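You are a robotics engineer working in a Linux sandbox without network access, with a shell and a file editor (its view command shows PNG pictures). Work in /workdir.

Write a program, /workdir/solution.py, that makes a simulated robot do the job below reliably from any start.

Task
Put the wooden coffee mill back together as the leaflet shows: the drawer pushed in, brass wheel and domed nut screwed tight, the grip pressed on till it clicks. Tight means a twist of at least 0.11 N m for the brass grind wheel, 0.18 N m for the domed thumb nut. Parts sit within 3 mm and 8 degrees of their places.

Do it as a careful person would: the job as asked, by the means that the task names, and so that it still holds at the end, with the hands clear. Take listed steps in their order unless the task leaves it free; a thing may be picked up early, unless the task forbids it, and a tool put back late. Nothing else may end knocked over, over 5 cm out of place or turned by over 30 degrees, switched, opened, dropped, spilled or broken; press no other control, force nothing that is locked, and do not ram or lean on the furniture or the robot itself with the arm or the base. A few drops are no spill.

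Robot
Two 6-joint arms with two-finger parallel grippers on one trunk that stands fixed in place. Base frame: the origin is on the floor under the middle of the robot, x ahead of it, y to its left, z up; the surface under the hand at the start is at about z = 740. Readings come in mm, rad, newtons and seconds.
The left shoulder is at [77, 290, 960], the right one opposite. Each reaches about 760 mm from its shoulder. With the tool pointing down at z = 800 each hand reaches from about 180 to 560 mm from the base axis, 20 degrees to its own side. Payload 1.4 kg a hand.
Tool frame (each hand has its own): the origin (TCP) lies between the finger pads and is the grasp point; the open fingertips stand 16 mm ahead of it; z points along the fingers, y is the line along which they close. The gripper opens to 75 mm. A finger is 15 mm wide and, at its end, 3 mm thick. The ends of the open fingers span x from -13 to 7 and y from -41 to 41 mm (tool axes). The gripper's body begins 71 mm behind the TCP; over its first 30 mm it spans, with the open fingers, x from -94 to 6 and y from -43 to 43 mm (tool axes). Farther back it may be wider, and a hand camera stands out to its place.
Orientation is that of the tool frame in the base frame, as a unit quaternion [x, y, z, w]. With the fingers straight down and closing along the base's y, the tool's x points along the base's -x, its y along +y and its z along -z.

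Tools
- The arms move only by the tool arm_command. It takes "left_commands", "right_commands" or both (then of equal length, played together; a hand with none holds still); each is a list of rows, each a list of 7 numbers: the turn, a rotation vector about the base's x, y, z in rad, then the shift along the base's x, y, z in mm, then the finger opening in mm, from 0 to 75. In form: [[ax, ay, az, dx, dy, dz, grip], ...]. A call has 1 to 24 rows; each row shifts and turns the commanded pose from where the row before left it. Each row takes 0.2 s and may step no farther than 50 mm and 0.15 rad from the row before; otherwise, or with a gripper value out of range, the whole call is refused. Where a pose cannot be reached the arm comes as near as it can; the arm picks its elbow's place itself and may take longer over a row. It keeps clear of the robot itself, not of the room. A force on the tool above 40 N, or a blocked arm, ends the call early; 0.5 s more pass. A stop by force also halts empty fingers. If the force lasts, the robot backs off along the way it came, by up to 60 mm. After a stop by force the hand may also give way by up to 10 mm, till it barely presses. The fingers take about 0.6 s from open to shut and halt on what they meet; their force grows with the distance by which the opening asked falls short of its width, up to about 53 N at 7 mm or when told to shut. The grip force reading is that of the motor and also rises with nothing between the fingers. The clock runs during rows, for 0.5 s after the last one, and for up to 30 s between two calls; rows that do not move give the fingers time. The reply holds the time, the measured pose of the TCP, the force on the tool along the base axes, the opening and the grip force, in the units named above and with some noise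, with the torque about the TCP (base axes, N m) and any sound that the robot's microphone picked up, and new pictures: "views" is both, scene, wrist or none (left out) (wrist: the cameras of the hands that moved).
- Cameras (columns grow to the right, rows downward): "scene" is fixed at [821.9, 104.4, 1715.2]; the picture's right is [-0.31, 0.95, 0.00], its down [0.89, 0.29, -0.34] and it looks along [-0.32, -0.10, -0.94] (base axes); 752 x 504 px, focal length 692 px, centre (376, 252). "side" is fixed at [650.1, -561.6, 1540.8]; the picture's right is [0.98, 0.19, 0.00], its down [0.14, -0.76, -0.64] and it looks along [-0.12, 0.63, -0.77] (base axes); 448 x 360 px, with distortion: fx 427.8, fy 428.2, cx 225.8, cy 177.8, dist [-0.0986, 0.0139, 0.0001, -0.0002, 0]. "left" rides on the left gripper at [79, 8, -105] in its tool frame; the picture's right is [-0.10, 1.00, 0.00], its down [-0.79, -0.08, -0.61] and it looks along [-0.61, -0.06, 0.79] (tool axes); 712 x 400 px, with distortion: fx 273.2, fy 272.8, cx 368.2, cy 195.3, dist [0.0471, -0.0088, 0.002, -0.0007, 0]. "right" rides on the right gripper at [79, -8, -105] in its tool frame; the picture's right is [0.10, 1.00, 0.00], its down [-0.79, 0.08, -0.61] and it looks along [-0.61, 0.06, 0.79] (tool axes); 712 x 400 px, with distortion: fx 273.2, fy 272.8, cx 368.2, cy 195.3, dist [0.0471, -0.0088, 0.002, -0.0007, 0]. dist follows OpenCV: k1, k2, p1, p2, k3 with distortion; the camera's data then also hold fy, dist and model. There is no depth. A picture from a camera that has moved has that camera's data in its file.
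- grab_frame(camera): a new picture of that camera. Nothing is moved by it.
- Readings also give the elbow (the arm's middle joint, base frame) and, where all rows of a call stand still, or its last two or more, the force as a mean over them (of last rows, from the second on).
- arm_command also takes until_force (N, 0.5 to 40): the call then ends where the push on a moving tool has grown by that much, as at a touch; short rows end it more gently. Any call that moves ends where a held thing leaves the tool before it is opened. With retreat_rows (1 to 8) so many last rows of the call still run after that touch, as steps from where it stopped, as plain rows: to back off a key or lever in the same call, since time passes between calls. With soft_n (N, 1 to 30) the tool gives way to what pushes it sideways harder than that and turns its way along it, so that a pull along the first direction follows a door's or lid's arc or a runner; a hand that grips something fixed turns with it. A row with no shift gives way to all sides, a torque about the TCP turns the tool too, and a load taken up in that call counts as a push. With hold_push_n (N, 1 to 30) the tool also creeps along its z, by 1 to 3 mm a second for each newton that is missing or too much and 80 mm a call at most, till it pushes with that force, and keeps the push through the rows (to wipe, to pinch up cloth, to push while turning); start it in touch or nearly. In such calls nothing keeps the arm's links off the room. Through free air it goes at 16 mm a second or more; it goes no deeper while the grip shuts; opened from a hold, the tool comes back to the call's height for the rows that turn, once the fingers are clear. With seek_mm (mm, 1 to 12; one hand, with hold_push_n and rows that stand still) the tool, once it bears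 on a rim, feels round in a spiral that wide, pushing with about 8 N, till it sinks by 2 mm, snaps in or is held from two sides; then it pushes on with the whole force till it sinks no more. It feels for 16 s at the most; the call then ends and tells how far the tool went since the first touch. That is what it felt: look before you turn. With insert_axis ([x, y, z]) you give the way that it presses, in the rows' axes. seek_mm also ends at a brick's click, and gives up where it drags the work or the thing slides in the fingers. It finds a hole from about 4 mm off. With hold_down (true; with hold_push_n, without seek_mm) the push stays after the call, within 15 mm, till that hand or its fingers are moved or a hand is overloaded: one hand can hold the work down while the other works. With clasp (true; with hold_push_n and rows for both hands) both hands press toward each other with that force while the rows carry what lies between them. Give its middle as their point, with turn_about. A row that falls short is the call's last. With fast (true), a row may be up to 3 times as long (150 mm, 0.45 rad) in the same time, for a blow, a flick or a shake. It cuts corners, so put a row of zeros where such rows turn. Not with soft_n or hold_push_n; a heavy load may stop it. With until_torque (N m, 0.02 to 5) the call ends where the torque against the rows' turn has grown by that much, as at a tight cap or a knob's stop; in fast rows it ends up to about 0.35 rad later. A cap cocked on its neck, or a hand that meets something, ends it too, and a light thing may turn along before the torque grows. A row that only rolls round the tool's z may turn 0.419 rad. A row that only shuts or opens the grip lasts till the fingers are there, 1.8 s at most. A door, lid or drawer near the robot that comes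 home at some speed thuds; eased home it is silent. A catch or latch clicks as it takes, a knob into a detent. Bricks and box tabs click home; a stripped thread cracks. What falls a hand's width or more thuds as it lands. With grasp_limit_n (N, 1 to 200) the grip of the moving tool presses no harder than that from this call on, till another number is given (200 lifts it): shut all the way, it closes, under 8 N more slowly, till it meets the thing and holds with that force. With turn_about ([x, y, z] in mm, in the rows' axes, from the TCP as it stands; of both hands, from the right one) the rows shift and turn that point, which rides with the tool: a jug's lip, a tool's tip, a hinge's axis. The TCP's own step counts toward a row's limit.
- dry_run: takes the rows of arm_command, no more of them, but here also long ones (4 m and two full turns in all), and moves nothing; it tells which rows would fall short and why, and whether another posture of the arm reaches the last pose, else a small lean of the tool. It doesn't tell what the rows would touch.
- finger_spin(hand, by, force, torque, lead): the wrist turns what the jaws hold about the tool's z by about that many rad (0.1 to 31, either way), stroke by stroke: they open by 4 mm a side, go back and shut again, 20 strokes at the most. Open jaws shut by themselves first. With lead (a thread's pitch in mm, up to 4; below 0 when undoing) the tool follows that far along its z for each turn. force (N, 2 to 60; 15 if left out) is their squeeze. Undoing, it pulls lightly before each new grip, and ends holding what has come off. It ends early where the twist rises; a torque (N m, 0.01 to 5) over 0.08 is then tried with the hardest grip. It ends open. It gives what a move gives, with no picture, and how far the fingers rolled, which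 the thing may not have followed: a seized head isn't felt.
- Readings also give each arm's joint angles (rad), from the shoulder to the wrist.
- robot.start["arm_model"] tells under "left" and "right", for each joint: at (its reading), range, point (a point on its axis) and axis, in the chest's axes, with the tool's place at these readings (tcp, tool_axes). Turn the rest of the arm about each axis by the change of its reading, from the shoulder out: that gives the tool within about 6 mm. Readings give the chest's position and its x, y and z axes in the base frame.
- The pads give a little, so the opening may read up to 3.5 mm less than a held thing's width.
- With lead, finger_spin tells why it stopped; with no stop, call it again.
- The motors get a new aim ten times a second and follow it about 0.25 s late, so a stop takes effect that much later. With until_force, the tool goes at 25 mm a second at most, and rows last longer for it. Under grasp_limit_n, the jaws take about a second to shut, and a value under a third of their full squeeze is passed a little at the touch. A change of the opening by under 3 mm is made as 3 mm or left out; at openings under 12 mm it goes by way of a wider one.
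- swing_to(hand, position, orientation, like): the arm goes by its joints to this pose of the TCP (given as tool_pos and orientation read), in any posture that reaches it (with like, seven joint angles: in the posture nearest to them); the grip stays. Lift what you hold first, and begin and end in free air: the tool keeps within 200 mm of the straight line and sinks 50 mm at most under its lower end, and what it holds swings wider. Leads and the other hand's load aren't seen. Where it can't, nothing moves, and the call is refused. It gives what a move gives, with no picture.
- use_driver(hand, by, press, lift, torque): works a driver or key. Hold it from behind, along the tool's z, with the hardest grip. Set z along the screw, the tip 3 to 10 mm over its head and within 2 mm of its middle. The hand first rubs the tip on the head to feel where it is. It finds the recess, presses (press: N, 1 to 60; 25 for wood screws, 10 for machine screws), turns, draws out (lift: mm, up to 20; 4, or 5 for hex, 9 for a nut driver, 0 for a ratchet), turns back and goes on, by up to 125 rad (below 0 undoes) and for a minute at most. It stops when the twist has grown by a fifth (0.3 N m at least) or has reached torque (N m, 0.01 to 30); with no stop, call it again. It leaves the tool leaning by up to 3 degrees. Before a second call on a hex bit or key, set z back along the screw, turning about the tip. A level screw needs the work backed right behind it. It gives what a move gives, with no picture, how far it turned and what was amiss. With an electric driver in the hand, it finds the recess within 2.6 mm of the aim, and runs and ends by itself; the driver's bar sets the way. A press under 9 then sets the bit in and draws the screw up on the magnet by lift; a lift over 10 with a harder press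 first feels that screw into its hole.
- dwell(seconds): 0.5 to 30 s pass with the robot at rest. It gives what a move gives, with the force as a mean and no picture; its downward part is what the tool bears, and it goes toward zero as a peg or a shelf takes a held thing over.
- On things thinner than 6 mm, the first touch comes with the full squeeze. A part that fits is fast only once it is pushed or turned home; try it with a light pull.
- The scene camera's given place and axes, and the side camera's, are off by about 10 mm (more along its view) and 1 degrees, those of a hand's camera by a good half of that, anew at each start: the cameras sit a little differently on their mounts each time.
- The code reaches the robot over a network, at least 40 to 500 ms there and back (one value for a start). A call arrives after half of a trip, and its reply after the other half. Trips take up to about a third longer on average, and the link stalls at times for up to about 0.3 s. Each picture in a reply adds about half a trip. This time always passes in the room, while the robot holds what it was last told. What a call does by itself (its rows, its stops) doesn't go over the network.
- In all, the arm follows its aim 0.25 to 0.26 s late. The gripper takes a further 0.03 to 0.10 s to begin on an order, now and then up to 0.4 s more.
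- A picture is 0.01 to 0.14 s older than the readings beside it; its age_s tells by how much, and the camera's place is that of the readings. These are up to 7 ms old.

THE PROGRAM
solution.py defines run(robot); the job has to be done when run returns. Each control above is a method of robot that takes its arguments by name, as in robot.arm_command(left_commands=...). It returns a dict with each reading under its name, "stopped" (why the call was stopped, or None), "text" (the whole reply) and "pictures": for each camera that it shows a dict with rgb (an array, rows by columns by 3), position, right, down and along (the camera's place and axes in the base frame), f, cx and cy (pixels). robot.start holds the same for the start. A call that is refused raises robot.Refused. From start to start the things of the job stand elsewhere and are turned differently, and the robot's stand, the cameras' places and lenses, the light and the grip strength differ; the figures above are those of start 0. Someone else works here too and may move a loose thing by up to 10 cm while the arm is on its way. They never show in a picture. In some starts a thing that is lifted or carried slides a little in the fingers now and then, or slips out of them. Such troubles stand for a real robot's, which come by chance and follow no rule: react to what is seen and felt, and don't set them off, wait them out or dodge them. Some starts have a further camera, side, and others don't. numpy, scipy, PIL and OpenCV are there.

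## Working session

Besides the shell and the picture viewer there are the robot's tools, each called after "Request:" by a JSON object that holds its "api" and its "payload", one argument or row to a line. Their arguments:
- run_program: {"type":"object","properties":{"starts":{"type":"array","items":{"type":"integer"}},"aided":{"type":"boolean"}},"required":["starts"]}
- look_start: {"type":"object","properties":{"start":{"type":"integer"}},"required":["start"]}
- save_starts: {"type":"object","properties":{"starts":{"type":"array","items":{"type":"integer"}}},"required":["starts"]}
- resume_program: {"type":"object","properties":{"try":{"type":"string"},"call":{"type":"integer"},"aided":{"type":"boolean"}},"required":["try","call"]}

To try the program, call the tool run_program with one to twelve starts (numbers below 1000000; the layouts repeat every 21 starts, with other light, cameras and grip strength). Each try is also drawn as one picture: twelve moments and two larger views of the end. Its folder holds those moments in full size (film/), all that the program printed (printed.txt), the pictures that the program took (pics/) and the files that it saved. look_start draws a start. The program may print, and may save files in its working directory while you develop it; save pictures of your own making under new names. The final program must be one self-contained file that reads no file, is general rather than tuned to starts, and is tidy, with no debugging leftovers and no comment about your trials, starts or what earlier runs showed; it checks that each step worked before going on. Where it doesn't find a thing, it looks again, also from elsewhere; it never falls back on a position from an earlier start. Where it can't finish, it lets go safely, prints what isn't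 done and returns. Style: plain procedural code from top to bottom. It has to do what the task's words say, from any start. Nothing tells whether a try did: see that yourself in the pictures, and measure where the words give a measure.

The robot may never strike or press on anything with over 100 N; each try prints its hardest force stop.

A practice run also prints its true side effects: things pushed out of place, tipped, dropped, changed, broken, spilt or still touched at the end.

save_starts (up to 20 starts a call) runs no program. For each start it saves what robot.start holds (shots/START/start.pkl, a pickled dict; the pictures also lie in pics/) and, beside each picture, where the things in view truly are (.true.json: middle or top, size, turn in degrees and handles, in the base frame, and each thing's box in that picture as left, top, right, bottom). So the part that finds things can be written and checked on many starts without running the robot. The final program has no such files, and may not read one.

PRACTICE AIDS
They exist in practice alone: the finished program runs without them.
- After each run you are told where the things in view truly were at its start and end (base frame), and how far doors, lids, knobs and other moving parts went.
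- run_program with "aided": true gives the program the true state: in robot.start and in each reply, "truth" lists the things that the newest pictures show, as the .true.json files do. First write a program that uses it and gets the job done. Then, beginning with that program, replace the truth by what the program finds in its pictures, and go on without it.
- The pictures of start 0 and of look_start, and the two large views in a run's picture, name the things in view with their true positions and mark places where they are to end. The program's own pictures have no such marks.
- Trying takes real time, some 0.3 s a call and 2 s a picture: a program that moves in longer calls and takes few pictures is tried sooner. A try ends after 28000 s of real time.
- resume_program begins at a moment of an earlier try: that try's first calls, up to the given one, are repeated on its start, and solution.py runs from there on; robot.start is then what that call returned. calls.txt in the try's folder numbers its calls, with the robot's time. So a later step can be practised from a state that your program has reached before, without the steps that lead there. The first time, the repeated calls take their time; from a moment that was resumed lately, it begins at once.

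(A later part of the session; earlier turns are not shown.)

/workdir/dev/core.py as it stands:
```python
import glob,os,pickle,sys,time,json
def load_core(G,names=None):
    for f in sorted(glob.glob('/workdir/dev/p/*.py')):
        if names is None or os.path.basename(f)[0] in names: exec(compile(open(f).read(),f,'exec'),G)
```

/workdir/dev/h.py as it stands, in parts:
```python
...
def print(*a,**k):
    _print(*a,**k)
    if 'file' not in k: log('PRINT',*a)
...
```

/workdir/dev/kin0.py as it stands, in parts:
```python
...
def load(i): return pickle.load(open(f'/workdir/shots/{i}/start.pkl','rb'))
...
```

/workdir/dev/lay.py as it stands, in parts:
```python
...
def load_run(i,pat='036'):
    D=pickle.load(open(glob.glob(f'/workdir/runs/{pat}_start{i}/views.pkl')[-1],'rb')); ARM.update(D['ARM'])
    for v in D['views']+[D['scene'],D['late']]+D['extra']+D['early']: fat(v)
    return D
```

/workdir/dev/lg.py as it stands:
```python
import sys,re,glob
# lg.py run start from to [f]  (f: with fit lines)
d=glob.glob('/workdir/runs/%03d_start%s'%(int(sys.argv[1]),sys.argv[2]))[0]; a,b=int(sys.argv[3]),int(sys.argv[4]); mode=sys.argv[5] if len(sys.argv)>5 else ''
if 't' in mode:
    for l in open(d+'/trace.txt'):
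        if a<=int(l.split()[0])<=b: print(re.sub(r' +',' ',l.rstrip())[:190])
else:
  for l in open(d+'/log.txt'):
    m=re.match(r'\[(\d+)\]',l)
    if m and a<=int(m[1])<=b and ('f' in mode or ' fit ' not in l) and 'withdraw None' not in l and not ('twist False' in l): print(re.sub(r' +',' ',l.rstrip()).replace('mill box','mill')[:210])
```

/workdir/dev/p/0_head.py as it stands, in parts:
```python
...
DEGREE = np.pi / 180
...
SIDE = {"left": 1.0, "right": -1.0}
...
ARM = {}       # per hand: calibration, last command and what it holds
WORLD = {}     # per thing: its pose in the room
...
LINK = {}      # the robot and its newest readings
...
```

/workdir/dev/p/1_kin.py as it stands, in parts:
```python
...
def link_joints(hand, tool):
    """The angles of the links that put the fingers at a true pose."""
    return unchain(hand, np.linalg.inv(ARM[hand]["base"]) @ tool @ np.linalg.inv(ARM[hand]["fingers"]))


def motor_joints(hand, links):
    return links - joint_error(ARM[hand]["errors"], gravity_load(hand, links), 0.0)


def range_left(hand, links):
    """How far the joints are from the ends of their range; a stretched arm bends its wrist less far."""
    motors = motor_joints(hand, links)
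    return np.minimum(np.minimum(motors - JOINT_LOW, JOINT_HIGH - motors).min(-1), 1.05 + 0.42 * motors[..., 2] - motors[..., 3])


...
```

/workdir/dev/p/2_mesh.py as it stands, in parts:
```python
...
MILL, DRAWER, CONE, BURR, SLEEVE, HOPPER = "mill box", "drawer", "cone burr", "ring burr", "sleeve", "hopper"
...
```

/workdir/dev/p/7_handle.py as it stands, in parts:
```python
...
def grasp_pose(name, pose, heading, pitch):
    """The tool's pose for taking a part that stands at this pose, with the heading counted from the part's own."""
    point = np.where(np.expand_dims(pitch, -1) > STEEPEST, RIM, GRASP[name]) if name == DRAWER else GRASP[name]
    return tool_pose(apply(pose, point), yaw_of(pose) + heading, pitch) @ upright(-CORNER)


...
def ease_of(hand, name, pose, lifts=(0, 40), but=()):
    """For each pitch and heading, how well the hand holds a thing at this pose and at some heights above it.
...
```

View /workdir/v/a.png

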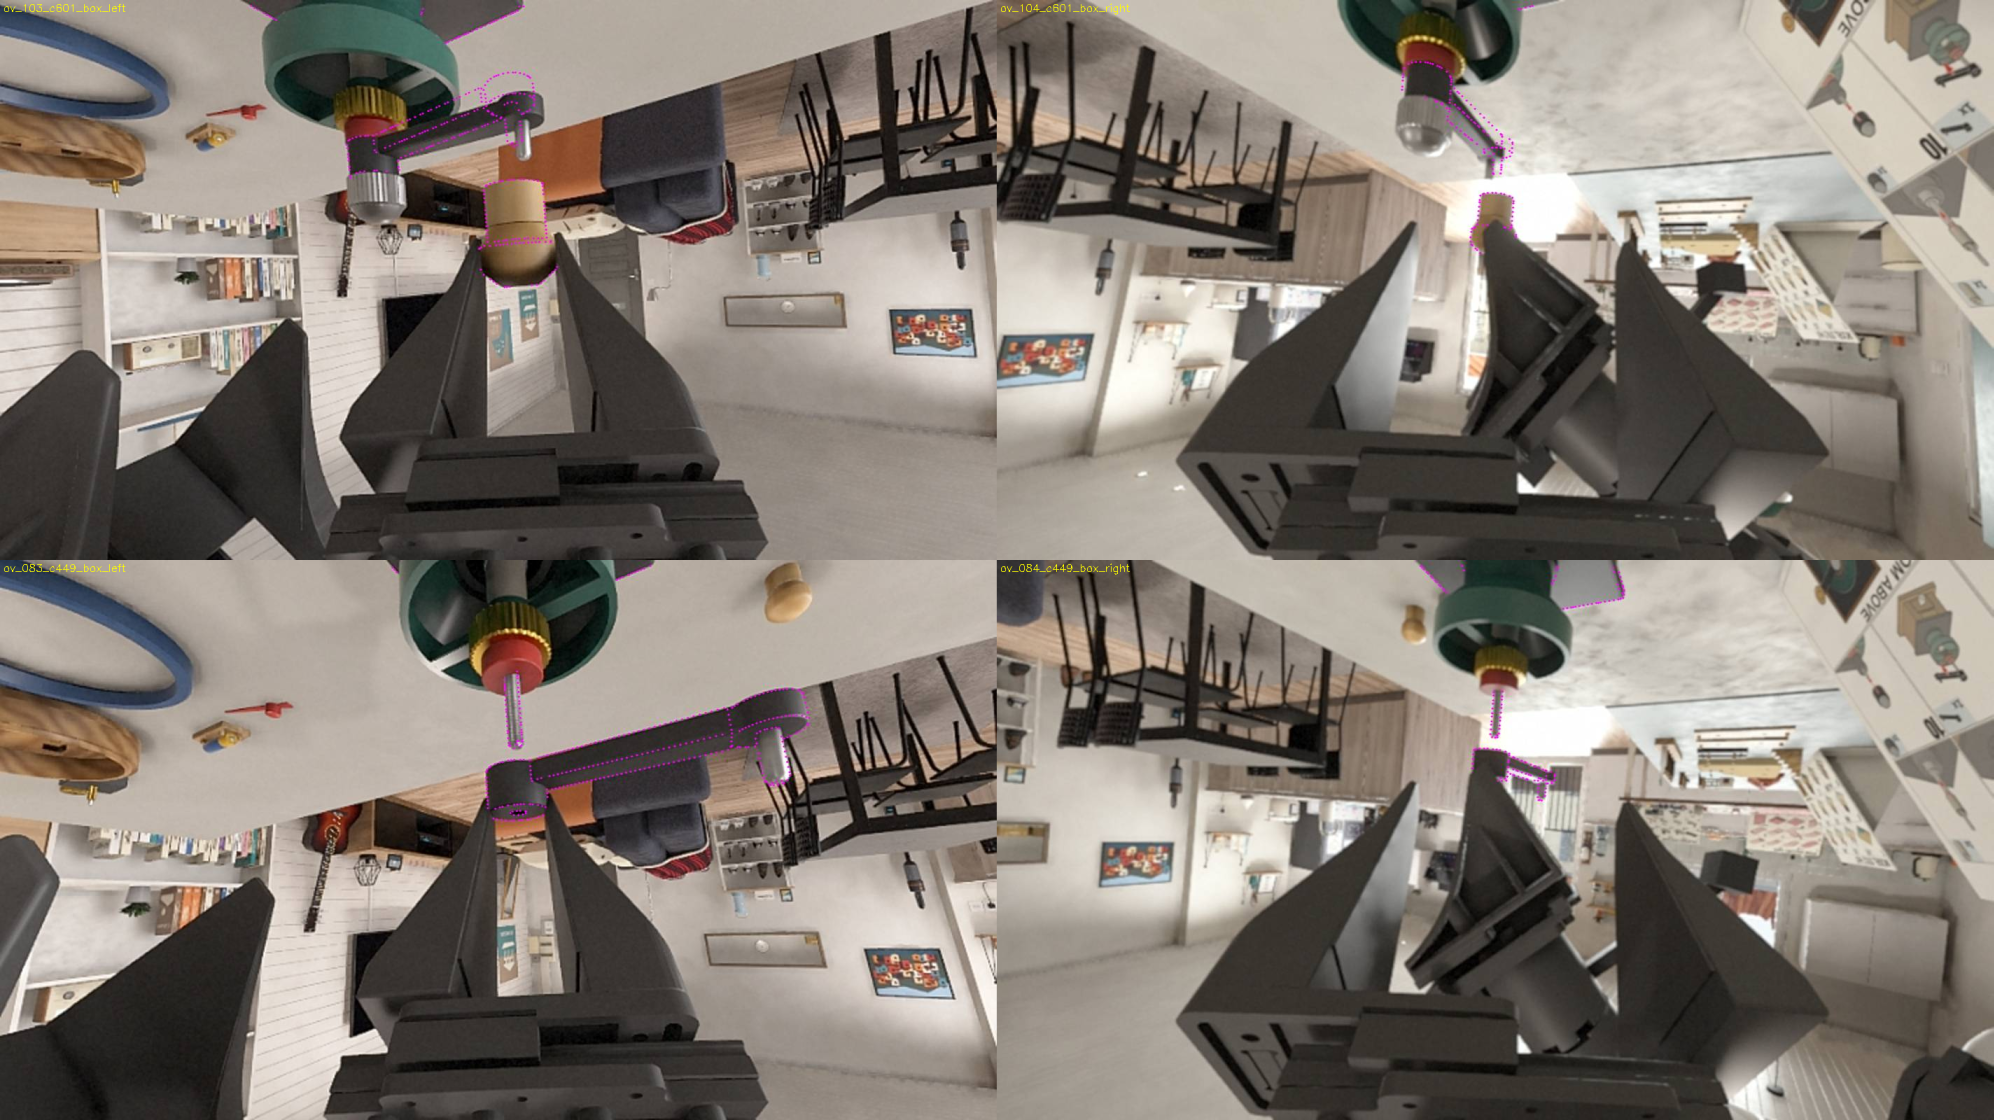

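```bash
cd /workdir/dev; python3 lg.py 41 2 150 290 | cut -c1-150; echo; python3 lg.py 41 15 250 400 | cut -c1-150
```

```text
[159] lower True [ 1.2 -0.8 86.3] yaw -59.7 lean 0.6 TRUE cone burr [-0. 0. 85.] yaw 28.0 tilt 2 | mill [450. -8.] 75.0 0
[164] seated cone burr 1.2 [-0.2 -0.1 86.2] yaw -59.7 lean 1.1 TRUE cone burr [ 0.3 -1. 85. ] yaw 28.0 tilt 0 | mill [450. -8.] 75.0 0
[165] CK cone_burr call 165 t 365.7 cpu 52
[168] take ring burr right hd 65 p 37 [ 413. -126.1 740. ] cpu 53
[175] shut at [ 9.5 0.3 21.4]
[177] took ring burr gap 43.0
[177] ease 113
[183] hold [ -2.1 2.6 202.6] yaw -105.5 lean 0.2 tip [ 0.5 -0.5]
[197] lower False [ 1.7 -0.9 89.4] yaw -104.9 lean 0.6 TRUE ring burr [ 0.3 -1. 88. ] yaw -25.0 tilt 0 | mill [450. -8.] 75.0 0
[200] hold [ 0.8 -1.8 96.8] yaw -104.3 lean 0.8 tip [1.3 0.4]
[203] lower False [ 1.2 -1. 88.7] yaw -104.8 lean 0.4 TRUE ring burr [ 0.3 -1. 88. ] yaw -25.0 tilt 0 | mill [450. -8.] 75.0 0
[206] hold [-0.6 -1.3 95.3] yaw -104.8 lean 0.5 tip [2.3 1.4]
[209] lower False [ 1.1 -2.2 89.4] yaw -105.0 lean 0.2 TRUE ring burr [ 1.5 -1.7 89. ] yaw -25.0 tilt 0 | mill [450. -8.] 75.0 0
[212] hold [ 0.3 -1.5 96.2] yaw -104.9 lean 0.3 tip [2.8 1.2]
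[215] lower False [ 0.3 -4.4 90.1] yaw -105.1 lean 0.3 TRUE ring burr [ 0.8 -2.9 90. ] yaw -25.0 tilt 0 | mill [450. -8.] 75.0 0
[218] hold [ 0.5 -2.9 96.5] yaw -105.0 lean 0.2 tip [2.8 1.9]
[221] lower False [ 2.1 -2. 90.5] yaw -104.9 lean 0.2 TRUE ring burr [ 1.7 -2.6 90. ] yaw -25.0 tilt 0 | mill [450. -8.] 75.0 0
[222] PRINT Trying again, as the ring burr does not go on.
[232] put down [ 414. -124.1 739.1]
[234] take ring burr right hd 55 p 37 [ 413.3 -124.8 740. ] cpu 56
[239] shut at [10.5 0.3 21. ]
[241] took ring burr gap 42.2
[241] ease 114
[247] hold [ -1.3 1.1 202.1] yaw -95.3 lean 0.6 tip [ 0.5 -0.4]
[262] lower False [ 1.6 -0.2 89.6] yaw -94.6 lean 0.7 TRUE ring burr [ 0.3 -1. 88. ] yaw -13.0 tilt 1 | mill [450. -8.] 75.0 0
[265] hold [-0.3 0.5 96.4] yaw -94.6 lean 0.6 tip [0.6 0.7]
[268] lower False [ 0.9 -1.2 89.9] yaw -95.0 lean 0.4 TRUE ring burr [ 1.2 -0.7 89. ] yaw -14.0 tilt 0 | mill [450. -8.] 75.0 0
[271] hold [ 0.9 -1.3 96.6] yaw -94.3 lean 0.4 tip [2.1 1. ]
[274] lower False [ 1.7 -1.5 90.2] yaw -94.8 lean 0.4 TRUE ring burr [ 1.5 -1.7 90. ] yaw -14.0 tilt 0 | mill [450. -8.] 75.0 0
[277] hold [ 1. -2. 97.] yaw -94.9 lean 0.5 tip [2.8 1.5]
[280] lower False [ 2.6 -2.8 91. ] yaw -94.8 lean 0.5 TRUE ring burr [ 1.7 -2.6 91. ] yaw -14.0 tilt 0 | mill [450. -8.] 75.0 0
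[283] hold [ 2.5 -2.9 97.3] yaw -94.9 lean 0.4 tip [3.6 2.5]
[286] lower False [ 3.7 -2.8 91.1] yaw -94.8 lean 0.6 TRUE ring burr [ 2.7 -2.4 91. ] yaw -14.0 tilt 0 | mill [450. -8.] 75.0 0
[287] PRINT Trying again, as the ring burr does not go on.

[252] lower False [ 2.1 -0.1 133.9] yaw -99.8 lean 0.6 TRUE sleeve [ 0. 0. 132.] yaw 13.0 tilt 5 | mill [464. -3.] 104.0 0
[255] hold [ 0.8 -0.4 141.3] yaw -100.2 lean 3.9 tip [1.4 1.1]
[260] lower True [ -0.4 -1.1 111.9] yaw -100.0 lean 0.5 TRUE sleeve [ 0.7 -1.2 111. ] yaw 14.0 tilt 2 | mill [464. -3.] 104.0 0
[265] seated sleeve 0.9 [ -0.4 -1.1 111.9] yaw -100.0 lean 0.3 TRUE sleeve [ 0.7 -1.2 111. ] yaw 14.0 tilt 0 | mill [464. -3.] 104.0 0
[266] CK sleeve call 266 t 493.0 cpu 56
[270] take hopper left hd -55 p 52 [ 446.3 -228.5 740. ] cpu 56
[276] shut at [36.8 0.2 41. ]
[278] took hopper gap 19.7
[278] ease 120
[285] hold [ -0.3 -1.2 206.2] yaw -2.4 lean 0.4 tip [-0. -0.8]
[298] lower False [ -2.8 -0.4 110.1] yaw -0.1 lean 0.7 TRUE hopper [ -1.5 -1.7 107. ] yaw -3.0 tilt 1 | mill [464. -3.] 104.0 0
[301] hold [ -2.4 -2.2 118.4] yaw -1.2 lean 0.7 tip [-0.3 -0.4]
[304] lower False [ -0.7 -0.6 109.1] yaw 0.0 lean 0.2 TRUE hopper [ -1.2 -0.7 108. ] yaw -1.0 tilt 1 | mill [464. -3.] 104.0 0
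[307] hold [ -2.1 -1.1 118.1] yaw 0.2 lean 0.2 tip [ 1. -2.1]
[310] lower False [ -3.1 -0.1 110.3] yaw -0.0 lean 0.4 TRUE hopper [ -3.2 -0.2 109. ] yaw -2.0 tilt 1 | mill [464. -3.] 104.0 0
[313] hold [ -2.6 -0.6 118.6] yaw -0.0 lean 0.2 tip [ 0.7 -1.8]
[316] lower False [ -2.7 0. 109.5] yaw 0.1 lean 0.2 TRUE hopper [ -1.5 -1.7 109. ] yaw -1.0 tilt 1 | mill [464. -3.] 104.0 0
[319] hold [ -2.2 -1.3 118.2] yaw 0.4 lean 0.2 tip [ 0.4 -1.3]
[322] lower False [ -1.7 -1. 109.3] yaw 0.1 lean 0.4 TRUE hopper [ -2.2 -0.5 109. ] yaw -1.0 tilt 1 | mill [464. -3.] 104.0 0
[323] PRINT Trying again, as the hopper does not go on.
[333] put down [ 446.7 -228.4 739.5]
[337] take hopper left hd -57 p 52 [ 447.1 -229.9 740. ] cpu 59
[347] shut at [35.8 0.1 40.7]
[349] took hopper gap 20.2
[349] ease 120
[356] hold [ 0.2 -0.2 205.2] yaw -2.2 lean 0.4 tip [ 0.2 -0.9]
[369] lower False [ -1.6 -1.1 110. ] yaw 0.2 lean 0.3 TRUE hopper [ -1.2 -0.7 108. ] yaw -3.0 tilt 0 | mill [464. -3.] 104.0 0
[372] hold [ -1.8 -1.5 120.1] yaw -1.4 lean 0.4 tip [ 0.7 -2.2]
[375] lower False [ -3.3 -0.3 110.1] yaw 0.2 lean 0.2 TRUE hopper [ -2.4 -1.5 109. ] yaw -1.0 tilt 1 | mill [464. -3.] 104.0 0
[378] hold [ -2. -1.8 117.5] yaw 0.7 lean 0.2 tip [ 2.7 -5.6]
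[381] lower False [ -2.1 -1.3 109.9] yaw 0.4 lean 0.4 TRUE hopper [ -2.4 -1.5 110. ] yaw -1.0 tilt 0 | mill [464. -3.] 104.0 0
[384] hold [ -1.8 -1. 119.2] yaw 0.4 lean 0.7 tip [ 3. -5.9]
[387] lower False [ -2.6 -0.1 109.7] yaw 0.5 lean 0.9 TRUE hopper [ -2.4 -1.5 109. ] yaw -1.0 tilt 0 | mill [464. -3.] 104.0 0
[390] hold [ -1.3 -1.3 119.4] yaw 0.6 lean 1.1 tip [ 2.9 -6. ]
[393] lower False [ -2.3 -0.6 109.8] yaw 0.2 lean 0.6 TRUE hopper [ -2.4 -1.5 109. ] yaw -1.0 tilt 0 | mill [464. -3.] 104.0 0
[394] PRINT Trying again, as the hopper does not go on.
```

```bash
cd /workdir/dev; python3 lg.py 41 5 290 372 | cut -c1-200; python3 lg.py 41 5 344 368 t; python3 lg.py 41 9 392 404 t; python3 lg.py 41 15 520 528 t
```

```text
[293] shut at [ 8.3 -0.2 17.5]
[295] took brass wheel gap 31.0
[295] ease 126
[302] hold [ -2. 3.6 202.2] yaw -19.6 lean 0.8 tip [-0.4 -0.3]
[310] lower True [ 1.1 -0.4 150.2] yaw -20.3 lean 0.4 TRUE brass wheel [ 0. 0. 150.] yaw 68.0 tilt 0 | mill [455. 5.] 78.0 0
[312] strokes [ 25. 13.5 -91.5]
[364] PRINT [364] STOP stopped in row 18 (left hand): the held thing left the tool; the commanded pose is now the measured one
[364] STOP stopped in row 18 (left hand): the held thing left the tool; the commanded pose is now the measured one
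[365] PRINT Trying again, as the fingers have missed the brass wheel.
[370] PRINT Trying again, as no hand can take the brass wheel.
[371] PRINT Trying again, as no hand can take the brass wheel.
[372] PRINT FAILED in brass_wheel 372 olution.py", line 1942, in run
[372] rss 265 cpu 66.17350068
344 follow screw_down l 18 t 823.7 [451.8 7.1 901. ] hd -70 p 25 lag [-0.5 -1.1 -1.6] 0.2 F [-0.5 0.1 -0.3] gap 31.4 12.3
345 shut_on g l 3 t 825.0 [451.9 7.1 901.1] hd -70 p 25 lag [-0.4 -1.1 -1.5] 0.3 F [ 0. -1.2 0.2] gap 31.0 56.1
346 twist g l 21 t 830.0 [452. 6.4 900.7] hd -90 p 24 lag [ 1.5 -1. -2.5] 0.9 F [-1.2 0. -2. ] gap 31.0 55.4
347 follow screw_down l 21 t 835.1 [451.6 6.5 904.3] hd 14 p 25 lag [0.5 0.4 1.9] 0.5 F [-2. 2.6 -1.3] gap 43.0 0.1
348 follow screw_down l 18 t 840.2 [451.7 6.4 903.1] hd -70 p 25 lag [-0.4 -1.4 0.7] 0.4 F [-0.7 -0.2 0.7] gap 30.6 11.6
349 shut_on g l 3 t 841.6 [451.9 6.9 903. ] hd -70 p 25 lag [-0.3 -1.2 0.7] 0.3 F [-1.5 -0.4 -0.2] gap 30.0 56.0
350 twist g l 21 t 846.5 [451.9 6.3 903.1] hd -90 p 25 lag [ 1.5 -1.1 0.2] 0.8 F [-1.5 0.7 -0.3] gap 30.0 55.6
351 follow screw_down l 21 t 851.7 [451.5 6.7 903.2] hd 14 p 25 lag [0.3 0.5 1.2] 0.6 F [0.4 0.6 0.5] gap 43.0 0.1
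352 follow screw_down l 18 t 856.9 [451.8 6.4 900.8] hd -69 p 25 lag [-0.4 -1.6 -1.2] 0.3 F [0. 0.8 0.1] gap 31.4 11.6
353 shut_on g l 3 t 858.2 [451.9 6.4 900.8] hd -69 p 25 lag [-0.3 -1.6 -1.2] 0.4 F [-1.2 0. -1.5] gap 30.8 55.5
354 twist g l 21 t 863.1 [452.1 6.6 901. ] hd -90 p 25 lag [ 1.4 -1.1 -1.6] 0.7 F [-0.9 -0.8 -1.2] gap 30.7 55.0
355 follow screw_down l 21 t 868.3 [450.4 7.7 903. ] hd 14 p 25 lag [-0.8 1.5 1.2] 0.5 F [-0.2 0.5 0.2] gap 42.7 0.0
356 follow screw_down l 18 t 873.4 [451.9 7.5 901.5] hd -70 p 25 lag [-0.5 -0.7 -0.2] 0.3 F [-1.2 0.7 -0.1] gap 31.0 11.5
357 shut_on g l 3 t 874.8 [451.7 7.2 901.5] hd -70 p 25 lag [-0.6 -0.9 -0.2] 0.3 F [-0.4 0.1 1.1] gap 30.4 56.0
358 twist g l 21 t 879.7 [452.3 7. 901.5] hd -90 p 25 lag [ 1.6 -0.6 -0.7] 0.8 F [-0.5 -0.5 -0.8] gap 30.4 55.8
359 follow screw_down l 21 t 884.9 [451.2 7.2 901.9] hd 14 p 24 lag [0. 1. 0.5] 0.6 F [-0.5 1.2 0.1] gap 43.4 0.1
360 follow screw_down l 18 t 890.0 [452.5 5.5 901.8] hd -70 p 25 lag [ 0.3 -2.6 0.6] 0.2 F [ 0.4 -1.1 -0.6] gap 30.6 10.8
361 shut_on g l 3 t 891.3 [452.6 5.6 901.7] hd -70 p 25 lag [ 0.4 -2.5 0.4] 0.4 F [-1.4 0.2 0. ] gap 29.9 54.9
362 twist g l 21 t 896.7 [452. 4.5 901.7] hd -90 p 25 lag [ 1.7 -2.6 -0.1] 0.8 F [-0.5 -0.9 -0.2] gap 29.9 55.4
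363 follow screw_down l 21 t 901.8 [451.1 6.1 902.2] hd 14 p 25 lag [0.2 0.3 1.2] 0.3 F [ 0.4 -0.9 0.5] gap 43.0 0.0
364 follow screw_down l 18 t 908.2 [456.2 -8.3 908.9] hd -71 p 28 lag [ 4.4 -15.2 8.6] 3.5 F [-0.2 0. -0.7] gap 3.1 8.9
365 shut_on g l 3 t 909.6 [457.3 -6.7 908.7] hd -71 p 28 lag [ 0. 0.1 -0.1] 0.2 F [-0.2 0.2 0.1] gap 3.1 8.3
366 let_go withdraw l 2 t 910.9 [457. -6.3 907.8] hd -71 p 28 lag [-0.3 0.4 -1. ] 0.1 F [0.3 0.1 0.3] gap 43.1 0.0
367 follow glide l 6 t 912.8 [457.5 -4.9 943.2] hd -71 p 28 lag [0.2 1.1 0.5] 0.4 F [-0.3 0.2 0.7] gap 43.1 0.0
368 follow travel l 5 t 914.6 [434.5 9.4 960.7] hd -73 p 29 lag [-0.4 1.1 -3.3] 0.6 F [-0.9 -0.3 -0.7] gap 43.1 0.1
392 twist g l 21 t 865.3 [468.3 -20.1 901.4] hd -90 p 29 lag [-2.9 1.4 0.7] 1.3 F [-2.5 1.2 0. ] gap 30.0 52.5
393 follow screw_down l 21 t 870.6 [465. -23.9 904. ] hd 12 p 31 lag [-0.3 0.3 2.1] 1.0 F [-0.9 0.5 -0.2] gap 43.0 0.1
394 follow screw_down l 18 t 875.6 [466.1 -17.2 902.4] hd -70 p 30 lag [-1.8 2.5 0.7] 0.7 F [0.6 0.1 0.2] gap 30.8 4.8
395 shut_on g l 3 t 876.8 [465.2 -18.5 902.1] hd -71 p 30 lag [-2.4 1.6 0.5] 0.9 F [-1.8 1.2 0. ] gap 30.0 51.2
396 twist g l 21 t 881.0 [466. -19.3 902.3] hd -81 p 29 lag [-4.5 3.2 1.2] 10.3 F [0.9 0.3 1. ] gap 30.0 51.5
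398 follow screw_down l 20 t 885.9 [466.8 -22.2 903.3] hd 12 p 31 lag [1.3 1.7 1.6] 0.4 F [-1.1 1.4 -0.7] gap 43.0 0.0
399 follow screw_down l 8 t 889.0 [471.6 -23.2 903.5] hd -7 p 33 lag [ 6.2 -1.3 0.5] 1.8 F [ 0.6 -0.1 -0.1] gap 30.2 6.1
400 shut_on g l 3 t 889.7 [479. -25.2 910.2] hd -7 p 34 lag [13.3 -3.8 6.8] 3.5 F [ 1.1 1.2 -1.4] gap 3.5 55.0
401 let_go withdraw l 2 t 890.9 [481.4 -26. 911.5] hd -7 p 35 lag [ 2.8 -0.4 1.3] 0.8 F [-0.7 -0.1 -0.4] gap 43.5 0.1
402 follow glide l 7 t 892.9 [481.7 -25.3 943.3] hd -7 p 35 lag [-0.2 0.5 -2.3] 0.3 F [-0.4 0.1 -0.8] gap 43.5 0.1
403 follow travel l 18 t 897.0 [ 389.2 400.1 1019.3] hd 0 p 20 lag [ 1.3 0.5 -0.5] 0.2 F [0.7 0.8 0.7] gap 43.5 0.0
520 follow screw_down l 21 t 1096.8 [460. -1.9 902. ] hd 15 p 25 lag [ 0.5 -0.7 1.4] 0.3 F [-0.1 0.6 0.9] gap 43.2 0.0
521 follow screw_down l 18 t 1101.8 [459.9 -0. 899.1] hd -68 p 25 lag [-0.8 -1.1 -1.5] 0.6 F [-0.3 -0.6 -0.1] gap 31.1 9.6
522 shut_on g l 3 t 1103.0 [460. 0. 899.1] hd -68 p 25 lag [-0.7 -1.1 -1.5] 0.5 F [-1. -0.8 -0.2] gap 30.5 49.1
523 twist g l 21 t 1111.0 [460.1 0.2 899.4] hd -87 p 25 lag [ 1.8 -0.7 -2. ] 1.5 F [-0.5 0.1 0.4] gap 30.2 48.4
524 follow screw_down l 21 t 1116.0 [460.3 -0.9 901.5] hd 15 p 25 lag [ 0.6 -0. 1.2] 0.3 F [-1.1 0.3 0.5] gap 43.2 0.1
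525 follow screw_down l 18 t 1121.8 [463.7 -16.8 909.2] hd -70 p 29 lag [ 3.3 -16.9 9.5] 3.8 F [ 0.7 -0.9 -0.9] gap 2.4 52.7
526 shut_on g l 3 t 1123.0 [466.1 -13.5 909.1] hd -69 p 28 lag [0.8 1. 0.1] 0.2 F [-0.9 0.4 -0.5] gap 2.3 53.2
527 follow travel l 10 t 1125.7 [ 421.7 -100.2 967.3] hd -78 p 36 lag [-12.5 25.6 -95.9] 16.8 F [ 1.7 -0.9 -14.9] gap 2.2 53.1
528 follow travel l 22 t 1130.7 [388.2 402.4 988.6] hd 0 p 15 lag [ 0.8 1.4 -31.9] 4.8 F [ 1. 0.1 -14.8] gap 2.0 53.0
```

```bash
cd /workdir/dev; python3 lg.py 41 4 77 300 | cut -c1-150; grep -h "survey errors" ../runs/041_*/log.txt;  grep -h "overlook\|rss" ../runs/041_*/log.txt
```

```text
[77] survey errors [1.6 0.4 0.5 1. 1. 0.8 1.2 0.7 1.2 1.5]
[78] CK cal call 78 t 200.0 cpu 37
[79] shift [0. 0.] -24
[83] shut at [70. -0.1 71.6]
[92] shifted [-1.1 1. ] -0.2 TRUE mill [0. 0. 0.] yaw 0.0 tilt 0 | mill [462. 11.] 71.0 0
[92] take drawer right hd 22 p 46 [ 726.9 -172.6 740. ] cpu 45
[100] unsettled [1.4 0.9 6.1]
[100] PRINT Trying again, as the fingers do not get down to the drawer.
[103] take drawer right hd 22 p 46 [ 726.1 -172.6 740. ] cpu 47
[111] unsettled [ 1.5 -0.4 1.7]
[111] shut at [21.4 15.5 25.9]
[113] took drawer gap 29.0
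[119] drawer [ 1.2 -144.5 29.2] yaw 0.5 lean 0.2 TRUE drawer [ 4.1 -145. 29. ] yaw 1.0 tilt 0 | mill [462. 11.] 71.0 0
[121] unsettled [1.5 0.3 3.7]
[125] unsettled [-0.3 1.1 1.1]
[131] drawer [ -1. -94.4 14.1] yaw -0.0 lean 0.9 TRUE drawer [ 1. -94.1 14. ] yaw 0.0 tilt 0 | mill [462. 11.] 71.0 0
[141] home [ 0. -43.5 14. ] yaw 0.0 lean 0.0 TRUE drawer [ -0.4 -43.8 14. ] yaw 0.0 tilt 0 | mill [462. 11.] 71.0 0
[142] CK drawer call 142 t 343.7 cpu 48
[144] shift [ 1.5 -2.1] 24
[148] shut at [69.7 -0.3 72.4]
[157] shifted [ 2. -0.2] -5.2 TRUE mill [0. 0. 0.] yaw 0.0 tilt 0 | mill [465. 9.] 90.0 0
[158] CK rest call 158 t 384.1 cpu 53
[159] take cone burr left hd -65 p 58 [653.2 -1.9 740. ] cpu 53
[165] shut at [18.6 -0.5 22.6]
[167] took cone burr gap 16.7
[167] ease 113
[173] hold [ 0.5 -0.6 199.7] yaw -59.2 lean 0.2 tip [ 0.3 -0.3]
[188] lower True [-0.4 0.3 85.8] yaw -60.0 lean 0.4 TRUE cone burr [ 1. 0. 85.] yaw -4.0 tilt 0 | mill [465. 9.] 90.0 0
[193] seated cone burr -0.7 [-0.3 -0.3 84.3] yaw -60.0 lean 0.2 TRUE cone burr [ 1. 0. 85.] yaw -4.0 tilt 0 | mill [465. 9.] 90.0 0
[194] CK cone_burr call 194 t 457.6 cpu 54
[197] take ring burr right hd 50 p 40 [ 468. -103.8 740. ] cpu 55
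[204] shut at [10.3 -0.7 20.4]
[206] took ring burr gap 43.0
[206] ease 114
[212] hold [ -0.9 2.5 203. ] yaw -99.7 lean 0.4 tip [ 0.3 -0.4]
[226] lower True [ 0.3 -1.1 87.4] yaw -99.8 lean 0.4 TRUE ring burr [ 0. -1. 85.] yaw -13.0 tilt 0 | mill [465. 9.] 90.0 0
[231] seated ring burr 2.2 [-0.4 -0.1 87.2] yaw -99.8 lean 0.3 TRUE ring burr [ 1. -1. 85.] yaw -13.0 tilt 0 | mill [465. 9.] 90.0 0
[232] CK ring_burr call 232 t 538.6 cpu 56
[235] take sleeve right hd -15 p 37 [ 545.8 -242.4 740. ] cpu 56
[239] shut at [ 8.8 0.7 21.2]
[240] PRINT Trying again, as the fingers have missed the sleeve.
[242] overlook
[242] overlook
[242] located sleeve True [ 571.7 -269.3 740. ]
[242] take sleeve right hd 5 p 40 [ 571.7 -269.3 740. ] cpu 57
[246] shut at [ 9.7 -0.6 21.1]
[248] took sleeve gap 14.6
[248] ease 129
[253] hold [ 0.1 0.2 203.8] yaw -59.6 lean 3.6 tip [-0.7 0.4]
[264] lower False [ -0.9 -1. 131.3] yaw -60.0 lean 0.6 TRUE sleeve [ 0. 0. 130.] yaw -225.0 tilt 4 | mill [465. 9.] 90.0 0
[267] hold [ -0.2 -0.2 140. ] yaw -60.0 lean 1.4 tip [0.3 0.2]
[272] lower True [ 0.2 -0. 112.1] yaw -59.9 lean 0.5 TRUE sleeve [ 0. -1. 111.] yaw -224.0 tilt 3 | mill [465. 9.] 90.0 0
[277] seated sleeve 1.6 [ 0.6 0.8 112.6] yaw -59.9 lean 0.2 TRUE sleeve [ 0. -1. 111.] yaw -224.0 tilt 0 | mill [465. 9.] 90.0 0
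[278] CK sleeve call 278 t 636.2 cpu 58
[282] take hopper right hd 74 p 40 [ 462.9 -222.6 740. ] cpu 59
[290] shut at [32.2 -0.3 46.2]
[292] took hopper gap 20.2
[292] ease 120
[298] hold [ -0. 0.7 202.7] yaw -0.2 lean 0.7 tip [-0.1 0.5]
[77] survey errors [2.5 1.4 1.  1.6 1.4 0.4 0.3 0.6 1.4 0.9]
[79] survey errors [1.8 2.  1.7 2.6 2.2 0.8 2.5 1.5 2.6 2.4]
[77] survey errors [1.6 0.9 0.8 0.6 1.1 0.5 1.2 0.4 0.8 1.2]
[77] survey errors [1.6 0.4 0.5 1.  1.  0.8 1.2 0.7 1.2 1.5]
[79] survey errors [1.  1.  1.2 1.1 0.3 0.2 0.9 0.8 0.4 0.5]
[79] survey errors [1.2 0.5 1.  0.7 1.1 1.6 0.9 1.6 1.  1.2]
[807] rss 268 cpu 72.491996781
[529] overlook
[532] overlook
[533] overlook
[536] overlook
[537] overlook
[540] overlook
[540] rss 268 cpu 69.909528266
[415] rss 263 cpu 65.080468373
[242] overlook
[242] overlook
[407] rss 276 cpu 63.1262246
[372] rss 265 cpu 66.17350068
[406] rss 295 cpu 66.815172712
```

```bash
cd /workdir/dev; python3 lg.py 41 4 93 126 t; python3 - <<'E'
from lay import *
c=pickle.load(open('/workdir/runs/041_start4/ck_cal.pkl','rb')); ARM.update(c['ARM']); WORLD.update(c['WORLD']); LINK['reading']=c['reading']
for p in (37,40,43,46,49,52,55):
    t=grasp_pose(DRAWER,WORLD[DRAWER],0,p*DEGREE); l=link_joints('right',t); print(p,np.round(motor_joints('right',l),2).tolist(),range_left('right',l))
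print(ease_of('right',DRAWER,WORLD[DRAWER])[:,0])
print(np.degrees(ARM['right']['errors'][:6]))
E
```

```text
93 follow travel r 21 t 242.6 [ 726.6 -189.1 813.4] hd 22 p 46 lag [-1.8 -2.7 1.9] 0.2 F [-1. 0.7 0.4] gap 42.6 0.1
95 follow glide r 8 t 246.2 [ 724.5 -189.5 773.6] hd 21 p 46 lag [ 0.6 -1.5 2.2] 0.5 F [ 1.7 0.7 -0.6] gap 42.6 0.0
96 follow glide r 3 t 247.7 [ 725.9 -188.5 773.4] hd 21 p 46 lag [ 1.1 -1. 3.6] 0.3 F [-0.7 0.3 -0.5] gap 42.6 0.1
97 settle g r 2 t 249.0 [ 726.1 -188.8 773. ] hd 21 p 46 lag [ 1.9 -1.7 5. ] 0.4 F [-1.4 -0.1 0. ] gap 42.6 0.1
98 settle g r 2 t 250.3 [ 724.7 -187.5 767.4] hd 21 p 46 lag [ 1.6 -1.7 0.7] 0.3 F [ 0.4 -0.8 -0.5] gap 42.6 0.0
99 settle g r 3 t 251.8 [ 724.2 -187.9 766.9] hd 21 p 46 lag [-0.4 -1.1 -6.2] 0.7 F [-0.1 0.1 -0.5] gap 42.6 0.1
100 settle g r 3 t 253.4 [ 726.7 -186.7 777.7] hd 21 p 46 lag [ 0.4 -0.4 -2.2] 0.2 F [ 0.1 -0.1 -0.3] gap 42.6 0.0
101 follow travel r 11 t 257.7 [ 786.4 -161.3 978.1] hd 22 p 73 lag [ 1. -0.1 -2.6] 0.6 F [ 0.6 -0.3 -0.2] gap 42.6 0.0
102 follow travel r 20 t 262.6 [ 389.1 -401.9 1019.8] hd -0 p 20 lag [ 1.7 -1. 0.1] 0.3 F [0.7 1.2 0.2] gap 42.6 0.1
104 follow travel r 21 t 269.0 [ 727.4 -186.5 811. ] hd 22 p 46 lag [ 0. -1. -0.3] 0.5 F [-0.6 -0.8 -0.3] gap 42.6 0.1
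106 follow glide r 8 t 272.3 [ 724.3 -188. 772.7] hd 21 p 46 lag [ 0.2 -0.6 1.6] 0.5 F [-0.8 -0.3 0.3] gap 42.6 0.0
107 follow glide r 3 t 273.8 [ 725. -190.9 768.1] hd 21 p 46 lag [-0.5 -3. -2. ] 0.2 F [-4. -0.9 1.4] gap 42.6 0.1
108 settle g r 3 t 275.3 [ 725.5 -184.4 773.4] hd 21 p 46 lag [-0.3 -1.2 -0.1] 0.4 F [-1.2 -0.2 0.3] gap 42.6 0.1
109 settle g r 2 t 276.7 [ 726. -186.1 773. ] hd 21 p 46 lag [0.2 0.8 1.5] 0.2 F [1.1 0.5 0.7] gap 42.6 0.1
110 settle g r 2 t 278.0 [ 724.6 -187.6 768.7] hd 21 p 46 lag [-0.7 0.7 -1.2] 0.5 F [-1.2 0. -0.2] gap 42.6 0.2
111 settle g r 3 t 279.6 [ 726.9 -187.4 773.1] hd 21 p 46 lag [ 0.1 0.1 -1.6] 0.2 F [ 0.3 -0.8 0. ] gap 42.6 0.1
112 shut_on g r 3 t 281.3 [ 726.9 -187. 773.1] hd 21 p 46 lag [ 0.1 0.3 -1.6] 0.2 F [0.7 0.1 0.1] gap 29.0 56.2
113 follow glide r 8 t 283.9 [ 728.2 -186.3 816.2] hd 21 p 46 lag [-2.5 -0.5 -7.7] 1.2 F [ 0.1 -0.2 -0.4] gap 29.0 56.2
114 follow travel r 17 t 288.3 [ 750.4 -180.1 1065. ] hd 21 p 71 lag [-1.4 -2. -9.3] 1.5 F [-0.4 0.3 0. ] gap 28.8 56.1
115 follow travel r 20 t 293.3 [623.4 -48.4 824.2] hd 72 p 46 lag [ 0.6 -2.6 0.2] 0.6 F [-1. 0. -0.2] gap 28.8 55.7
116 follow glide r 9 t 296.1 [624.5 -47.7 802.9] hd 71 p 47 lag [-0.4 -1. 1.5] 0.5 F [-0.9 -0.7 -0.9] gap 28.8 56.0
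120 settle g r 4 t 299.9 [614.4 -46.6 789.7] hd 71 p 47 lag [-1.9 -1.9 -5.9] 0.9 F [ 2. 0.2 -0.4] gap 28.8 55.9
121 settle g r 3 t 301.5 [616.9 -45.8 797.4] hd 71 p 47 lag [-1.5 -1.9 -4.2] 1.1 F [ 0. 0.1 -0.5] gap 28.8 55.7
122 settle g r 3 t 303.0 [612.2 -46.2 788.1] hd 71 p 47 lag [-2.3 -3.3 -6. ] 1.0 F [-2.1 -1.1 0.3] gap 28.8 56.0
123 settle g r 2 t 304.4 [616.3 -43.4 796.3] hd 71 p 47 lag [ 0.5 -1.6 1. ] 0.5 F [ 2.6 0.9 -1.1] gap 28.8 55.5
124 settle g r 3 t 306.0 [613.6 -46.1 787.5] hd 71 p 47 lag [-0.1 -0.9 -1.2] 0.4 F [0.9 0.1 0.6] gap 28.8 56.5
125 settle g r 3 t 307.5 [613.3 -44.4 790.9] hd 71 p 47 lag [-1.8 -1.1 -4.3] 0.9 F [-0.5 -0.6 0.2] gap 28.8 55.9
126 follow glide r 7 t 309.8 [606. -43.7 789.5] hd 71 p 47 lag [-0.6 -3.6 -7.2] 1.1 F [ 1.1 0.9 -1.8] gap 28.8 56.4
37 [0.16, 1.51, 0.24, 0.76, 0.13, -0.19] -0.2436476051401367
40 [0.16, 1.52, 0.24, 0.7, 0.14, -0.19] -0.24368476466764544
43 [0.15, 1.53, 0.24, 0.63, 0.15, -0.18] -0.24372058454441708
46 [0.15, 1.38, 0.58, 0.39, 0.16, -0.18] 0.09719624986450826
49 [0.15, 1.3, 0.77, 0.23, 0.17, -0.17] 0.2901769791821749
52 [0.14, 1.26, 0.9, 0.09, 0.18, -0.16] 0.4242786458698595
55 [0.14, 1.22, 1.01, -0.04, 0.2, -0.15] 0.5299187948912034
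[-1608.  -1606.4 -1605.1 -1604.2 -1603.6 -1603.3 -1603.3   133.7   141.6   140.6   136.3   117.6   117. ]
[-0.5 -0.   0.  -0.7  0.5  0.4]
```

```bash
cd /workdir/dev; cat > t30.py <<'E'
from lay import *
for i in (0,2,3,4,5,6,9,11,13,15,18):
    D=load_run(i)
    for h in SIDE:
        V=[v for v in D['views'] if v['camera']==h]; J=np.array([v['joints'] for v in V]); L=np.degrees([v['lag'] for v in V])
        s=np.sign(np.diff(J,axis=0)); big=abs(np.diff(J,axis=0))>0.08
        print(i,h[0],np.array([100*np.mean((L[1:,k]*s[:,k])[big[:,k]]) for k in range(6)]).round(),np.array([100*np.std((L[1:,k]*s[:,k])[big[:,k]]) for k in range(6)]).round(),(100*L.mean(0)).round())
E
python3 t30.py
```

```text
0 l [16. 23.  7. 13. 19. 11.] [ 7. 20. 17. 18.  6. 23.] [ 7. -0.  6. -8. -2.  6.]
0 r [13. 32. 23. 18. 27. 15.] [ 9. 10. 21. 22. 16. 15.] [-4.  1.  1. -5.  4.  3.]
2 l [15. 41. 20. 15. 31. 21.] [ 9. 28. 51. 39.  9. 25.] [-1.  5. -1. -8. -3. 13.]
2 r [11. 33.  7. 18. 27. 14.] [13. 32. 43. 40. 16. 19.] [ -0. -13.   8.  -4.  -4.   4.]
3 l [10. 39. 24. 23. 17. 18.] [10. 20. 40. 30. 15. 21.] [  1.  16. -19.   8.  -4.   2.]
3 r [19. 24.  4. 22. 27. 26.] [15. 26. 42. 35. 19. 22.] [ -3. -15.  27. -21.  10.  -7.]
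4 l [19. 28. 13. -7. 22. 16.] [13. 19. 38. 30. 11. 25.] [ -3.  12. -15.  -2.   2. -13.]
4 r [16. 49. 45. 17. 26. 11.] [10. 29. 43. 35. 13. 20.] [-2.  4. -3. -2.  9. -1.]
5 l [21. 45. 19. 16. 26. 18.] [14. 32. 51. 35. 12. 26.] [ 7.  7. -7. -1. -4.  9.]
5 r [13. 29.  8. -7. 28. 23.] [19. 30. 44. 62. 18. 43.] [-10.  -1.  -4.  19.  12. -17.]
6 l [14. 27. 17.  3. 27.  8.] [ 7. 17. 37. 36. 15. 25.] [ 7.  7. -9.  3. -7. 10.]
6 r [14. 29. 18. 34. 26. 22.] [ 8. 21. 35. 27. 10. 17.] [ 1. -3.  2. -3.  1.  5.]
9 l [14. 35.  9. 13. 19. 15.] [10. 17. 35. 28. 21. 18.] [ -0.  13. -17.   6.  -5.   1.]
9 r [10. 36. 22.  8. 24. 25.] [ 8. 22. 29. 36. 12. 22.] [-3.  2.  1. -8. -1. -2.]
11 l [15. 41. 12. 15. 26. 20.] [11. 24. 49. 35. 14. 15.] [ -5.  20. -30.  20.   9.  -2.]
11 r [12. 29.  5. 21. 12. 20.] [11. 21. 41. 33. 14. 21.] [  4.  -3.   1. -12.   5.  -0.]
13 l [13. 30.  8. 26. 22. 17.] [ 9. 27. 53. 28. 17. 24.] [ 1. 10. -9. -8. -9.  3.]
13 r [17. 21. 21. 17. 24.  8.] [11. 24. 38. 38. 13. 19.] [ 4. -8. -6.  3. -4.  7.]
15 l [10. 32. 25.  6. 16. 23.] [ 7. 24. 29. 37. 21. 20.] [  3.  10. -12.  12.  -8.   8.]
15 r [12. 22. 17. 11. 26. 18.] [ 9. 13. 22. 26. 12. 17.] [-0. -5.  6. -7.  8. -3.]
18 l [13. 32. 13. 21. 25. 26.] [11. 31. 36. 29. 18. 21.] [  1.  18. -23.   5.   0.  -6.]
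18 r [15. 18. -0. 26. 23. 24.] [10. 23. 32. 28. 18. 16.] [-0.  5.  6. -7.  7. -3.]
```

```bash
cd /workdir/runs; grep -h unsettled 041_*/log.txt; for d in 041_*; do awk '$2=="settle"{n++; next} n{printf "%d ",n; n=0}' $d/trace.txt; echo; done; grep -h "drawer \[" 041_*/log.txt | cut -c1-120; grep -h "shifted\|home" 041_*/log.txt | cut -c1-120
```

```text
[480]   unsettled [-0.7 -1.1 -1.2]
[719]   unsettled [-0.3 -1.2 -0.4]
[796]   unsettled [-1.5  0.7 -2.2]
[105]   unsettled [-0.8  0.1 -2.3]
[115]   unsettled [1.7 0.7 2.7]
[171]   unsettled [-0.4  1.9  2.1]
[418]   unsettled [ 0.6  0.8 -1.3]
[100]   unsettled [1.4 0.9 6.1]
[111]   unsettled [ 1.5 -0.4  1.7]
[121]   unsettled [1.5 0.3 3.7]
[125]   unsettled [-0.3  1.1  1.1]
[301]   unsettled [0.  0.3 3.9]
[108]   unsettled [1.  0.2 3.4]
[112]   unsettled [ 0.  -0.8  0.5]
[175]   unsettled [-0.7  1.3  0.5]
1 6 1 3 1 1 1 2 1 3 1 1 2 1 1 3 1 1 4 3 2 1 2 1 3 3 3 1 2 1 3 1 3 1 1 3 3 3 2 3 1 
4 5 3 2 1 1 2 4 2 4 1 1 1 
1 1 2 3 3 3 1 1 2 2 2 
4 4 6 2 2 3 1 2 4 3 3 3 
6 2 2 3 4 2 1 1 
1 2 6 2 1 3 2 2 2 3 2 2 2 3 
[107]   drawer [   0.8 -141.7   25.9] yaw -0.2 lean 0.3 TRUE drawer [  -0.2 -141.9   25. ] yaw -1.0 tilt 0 | mill [524. 
[119]   drawer [ -2.  -93.9  14.9] yaw -0.7 lean 0.4 TRUE drawer [ -0.5 -93.7  14. ] yaw -1.0 tilt 0 | mill [524. -14.] 
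[129] home [  0.  -43.5  14. ] yaw 0.0 lean 0.0 TRUE drawer [ -1.1 -44.8  14. ] yaw 0.0 tilt 0 | mill [524. -14.] 48.0 0
[113]   drawer [   0.5 -143.9   26.9] yaw -0.4 lean 0.7 TRUE drawer [   3.2 -144.5   26. ] yaw 0.0 tilt 1 | mill [464.  
[124]   drawer [ -1.5 -94.4  14.6] yaw -0.4 lean 0.9 TRUE drawer [  0.7 -94.3  14. ] yaw 0.0 tilt 0 | mill [464.  -3.] 5
[134] home [  0. -44.  14.] yaw 0.0 lean 0.1 TRUE drawer [ -0.4 -44.4  14. ] yaw 0.0 tilt 0 | mill [464.  -3.] 56.0 0
[105]   drawer [   6.3 -144.6   28.9] yaw 1.4 lean 0.2 TRUE drawer [   5.4 -144.3   28. ] yaw 0.0 tilt 1 | mill [450.  -
[113]   drawer [ -0.4 -89.4  14.4] yaw -1.0 lean 1.0 TRUE drawer [ -1. -91.  14.] yaw -1.0 tilt 1 | mill [450.  -8.] 75.
[123] home [  0.  -43.5  14. ] yaw 0.0 lean 0.0 TRUE drawer [ -0.6 -44.5  14. ] yaw 0.0 tilt 0 | mill [450.  -8.] 75.0 0
[119]   drawer [   1.2 -144.5   29.2] yaw 0.5 lean 0.2 TRUE drawer [   4.1 -145.    29. ] yaw 1.0 tilt 0 | mill [462.  1
[131]   drawer [ -1.  -94.4  14.1] yaw -0.0 lean 0.9 TRUE drawer [  1.  -94.1  14. ] yaw 0.0 tilt 0 | mill [462.  11.] 7
[141] home [  0.  -43.5  14. ] yaw 0.0 lean 0.0 TRUE drawer [ -0.4 -43.8  14. ] yaw 0.0 tilt 0 | mill [462.  11.] 71.0 0
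[106]   drawer [  -0.5 -145.8   26.1] yaw -0.4 lean 0.7 TRUE drawer [   1.3 -145.6   25. ] yaw 0.0 tilt 0 | mill [455.  
[118]   drawer [  0.2 -91.4  15.4] yaw 0.8 lean 0.6 TRUE drawer [  0.4 -91.8  14. ] yaw 1.0 tilt 0 | mill [455.   5.] 79
[130] home [  0. -44.  14.] yaw 0.0 lean 0.1 TRUE drawer [ -1.1 -44.2  14. ] yaw 0.0 tilt 0 | mill [455.   5.] 79.0 0
[111]   drawer [   0.7 -144.1   28.1] yaw -0.2 lean 0.2 TRUE drawer [   2.2 -144.5   27. ] yaw 0.0 tilt 0 | mill [480. -
[123]   drawer [ -0.9 -92.4  15.4] yaw 0.2 lean 0.5 TRUE drawer [  1.  -93.2  15. ] yaw 0.0 tilt 0 | mill [480. -19.] 50
[135] home [ -0.  -44.5  14. ] yaw 0.0 lean 0.0 TRUE drawer [ -0.4 -44.9  14. ] yaw 0.0 tilt 0 | mill [480. -19.] 50.0 0
[95] shifted [0.3 1.6] 0.2 TRUE mill box [0. 0. 0.] yaw 0.0 tilt 0 | mill [524. -14.] 48.0 0
[129] home [  0.  -43.5  14. ] yaw 0.0 lean 0.0 TRUE drawer [ -1.1 -44.8  14. ] yaw 0.0 tilt 0 | mill [524. -14.] 48.0 0
[146] shifted [-4.  -3.5] -0.1 TRUE mill box [0. 0. 0.] yaw 0.0 tilt 0 | mill [520. -18.] 87.0 0
[97] shifted [ 0.2 -0.8] -0.7 TRUE mill box [-0.  0.  0.] yaw 0.0 tilt 0 | mill [464.  -3.] 56.0 0
[134] home [  0. -44.  14.] yaw 0.0 lean 0.1 TRUE drawer [ -0.4 -44.4  14. ] yaw 0.0 tilt 0 | mill [464.  -3.] 56.0 0
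[154] shifted [0.8 0.4] -0.1 TRUE mill box [0. 0. 0.] yaw 0.0 tilt 0 | mill [464.  -3.] 104.0 0
[93] shifted [-1.7 -0.3] 2.7 TRUE mill box [-0.  0.  0.] yaw 0.0 tilt 0 | mill [450.  -8.] 75.0 0
[123] home [  0.  -43.5  14. ] yaw 0.0 lean 0.0 TRUE drawer [ -0.6 -44.5  14. ] yaw 0.0 tilt 0 | mill [450.  -8.] 75.0 0
[92] shifted [-1.1  1. ] -0.2 TRUE mill box [0. 0. 0.] yaw 0.0 tilt 0 | mill [462.  11.] 71.0 0
[141] home [  0.  -43.5  14. ] yaw 0.0 lean 0.0 TRUE drawer [ -0.4 -43.8  14. ] yaw 0.0 tilt 0 | mill [462.  11.] 71.0 0
[157] shifted [ 2.  -0.2] -5.2 TRUE mill box [0. 0. 0.] yaw 0.0 tilt 0 | mill [465.   9.] 90.0 0
[94] shifted [1.8 1.5] -0.4 TRUE mill box [0. 0. 0.] yaw 0.0 tilt 0 | mill [455.   5.] 79.0 0
[130] home [  0. -44.  14.] yaw 0.0 lean 0.1 TRUE drawer [ -1.1 -44.2  14. ] yaw 0.0 tilt 0 | mill [455.   5.] 79.0 0
[98] shifted [-1.7  0.7] -0.5 TRUE mill box [0. 0. 0.] yaw 0.0 tilt 0 | mill [480. -19.] 50.0 0
[135] home [ -0.  -44.5  14. ] yaw 0.0 lean 0.0 TRUE drawer [ -0.4 -44.9  14. ] yaw 0.0 tilt 0 | mill [480. -19.] 50.0 0
[157] shifted [0.5 0.1] 0.4 TRUE mill box [0. 0. 0.] yaw 0.0 tilt 0 | mill [468. -20.] 82.0 0
```

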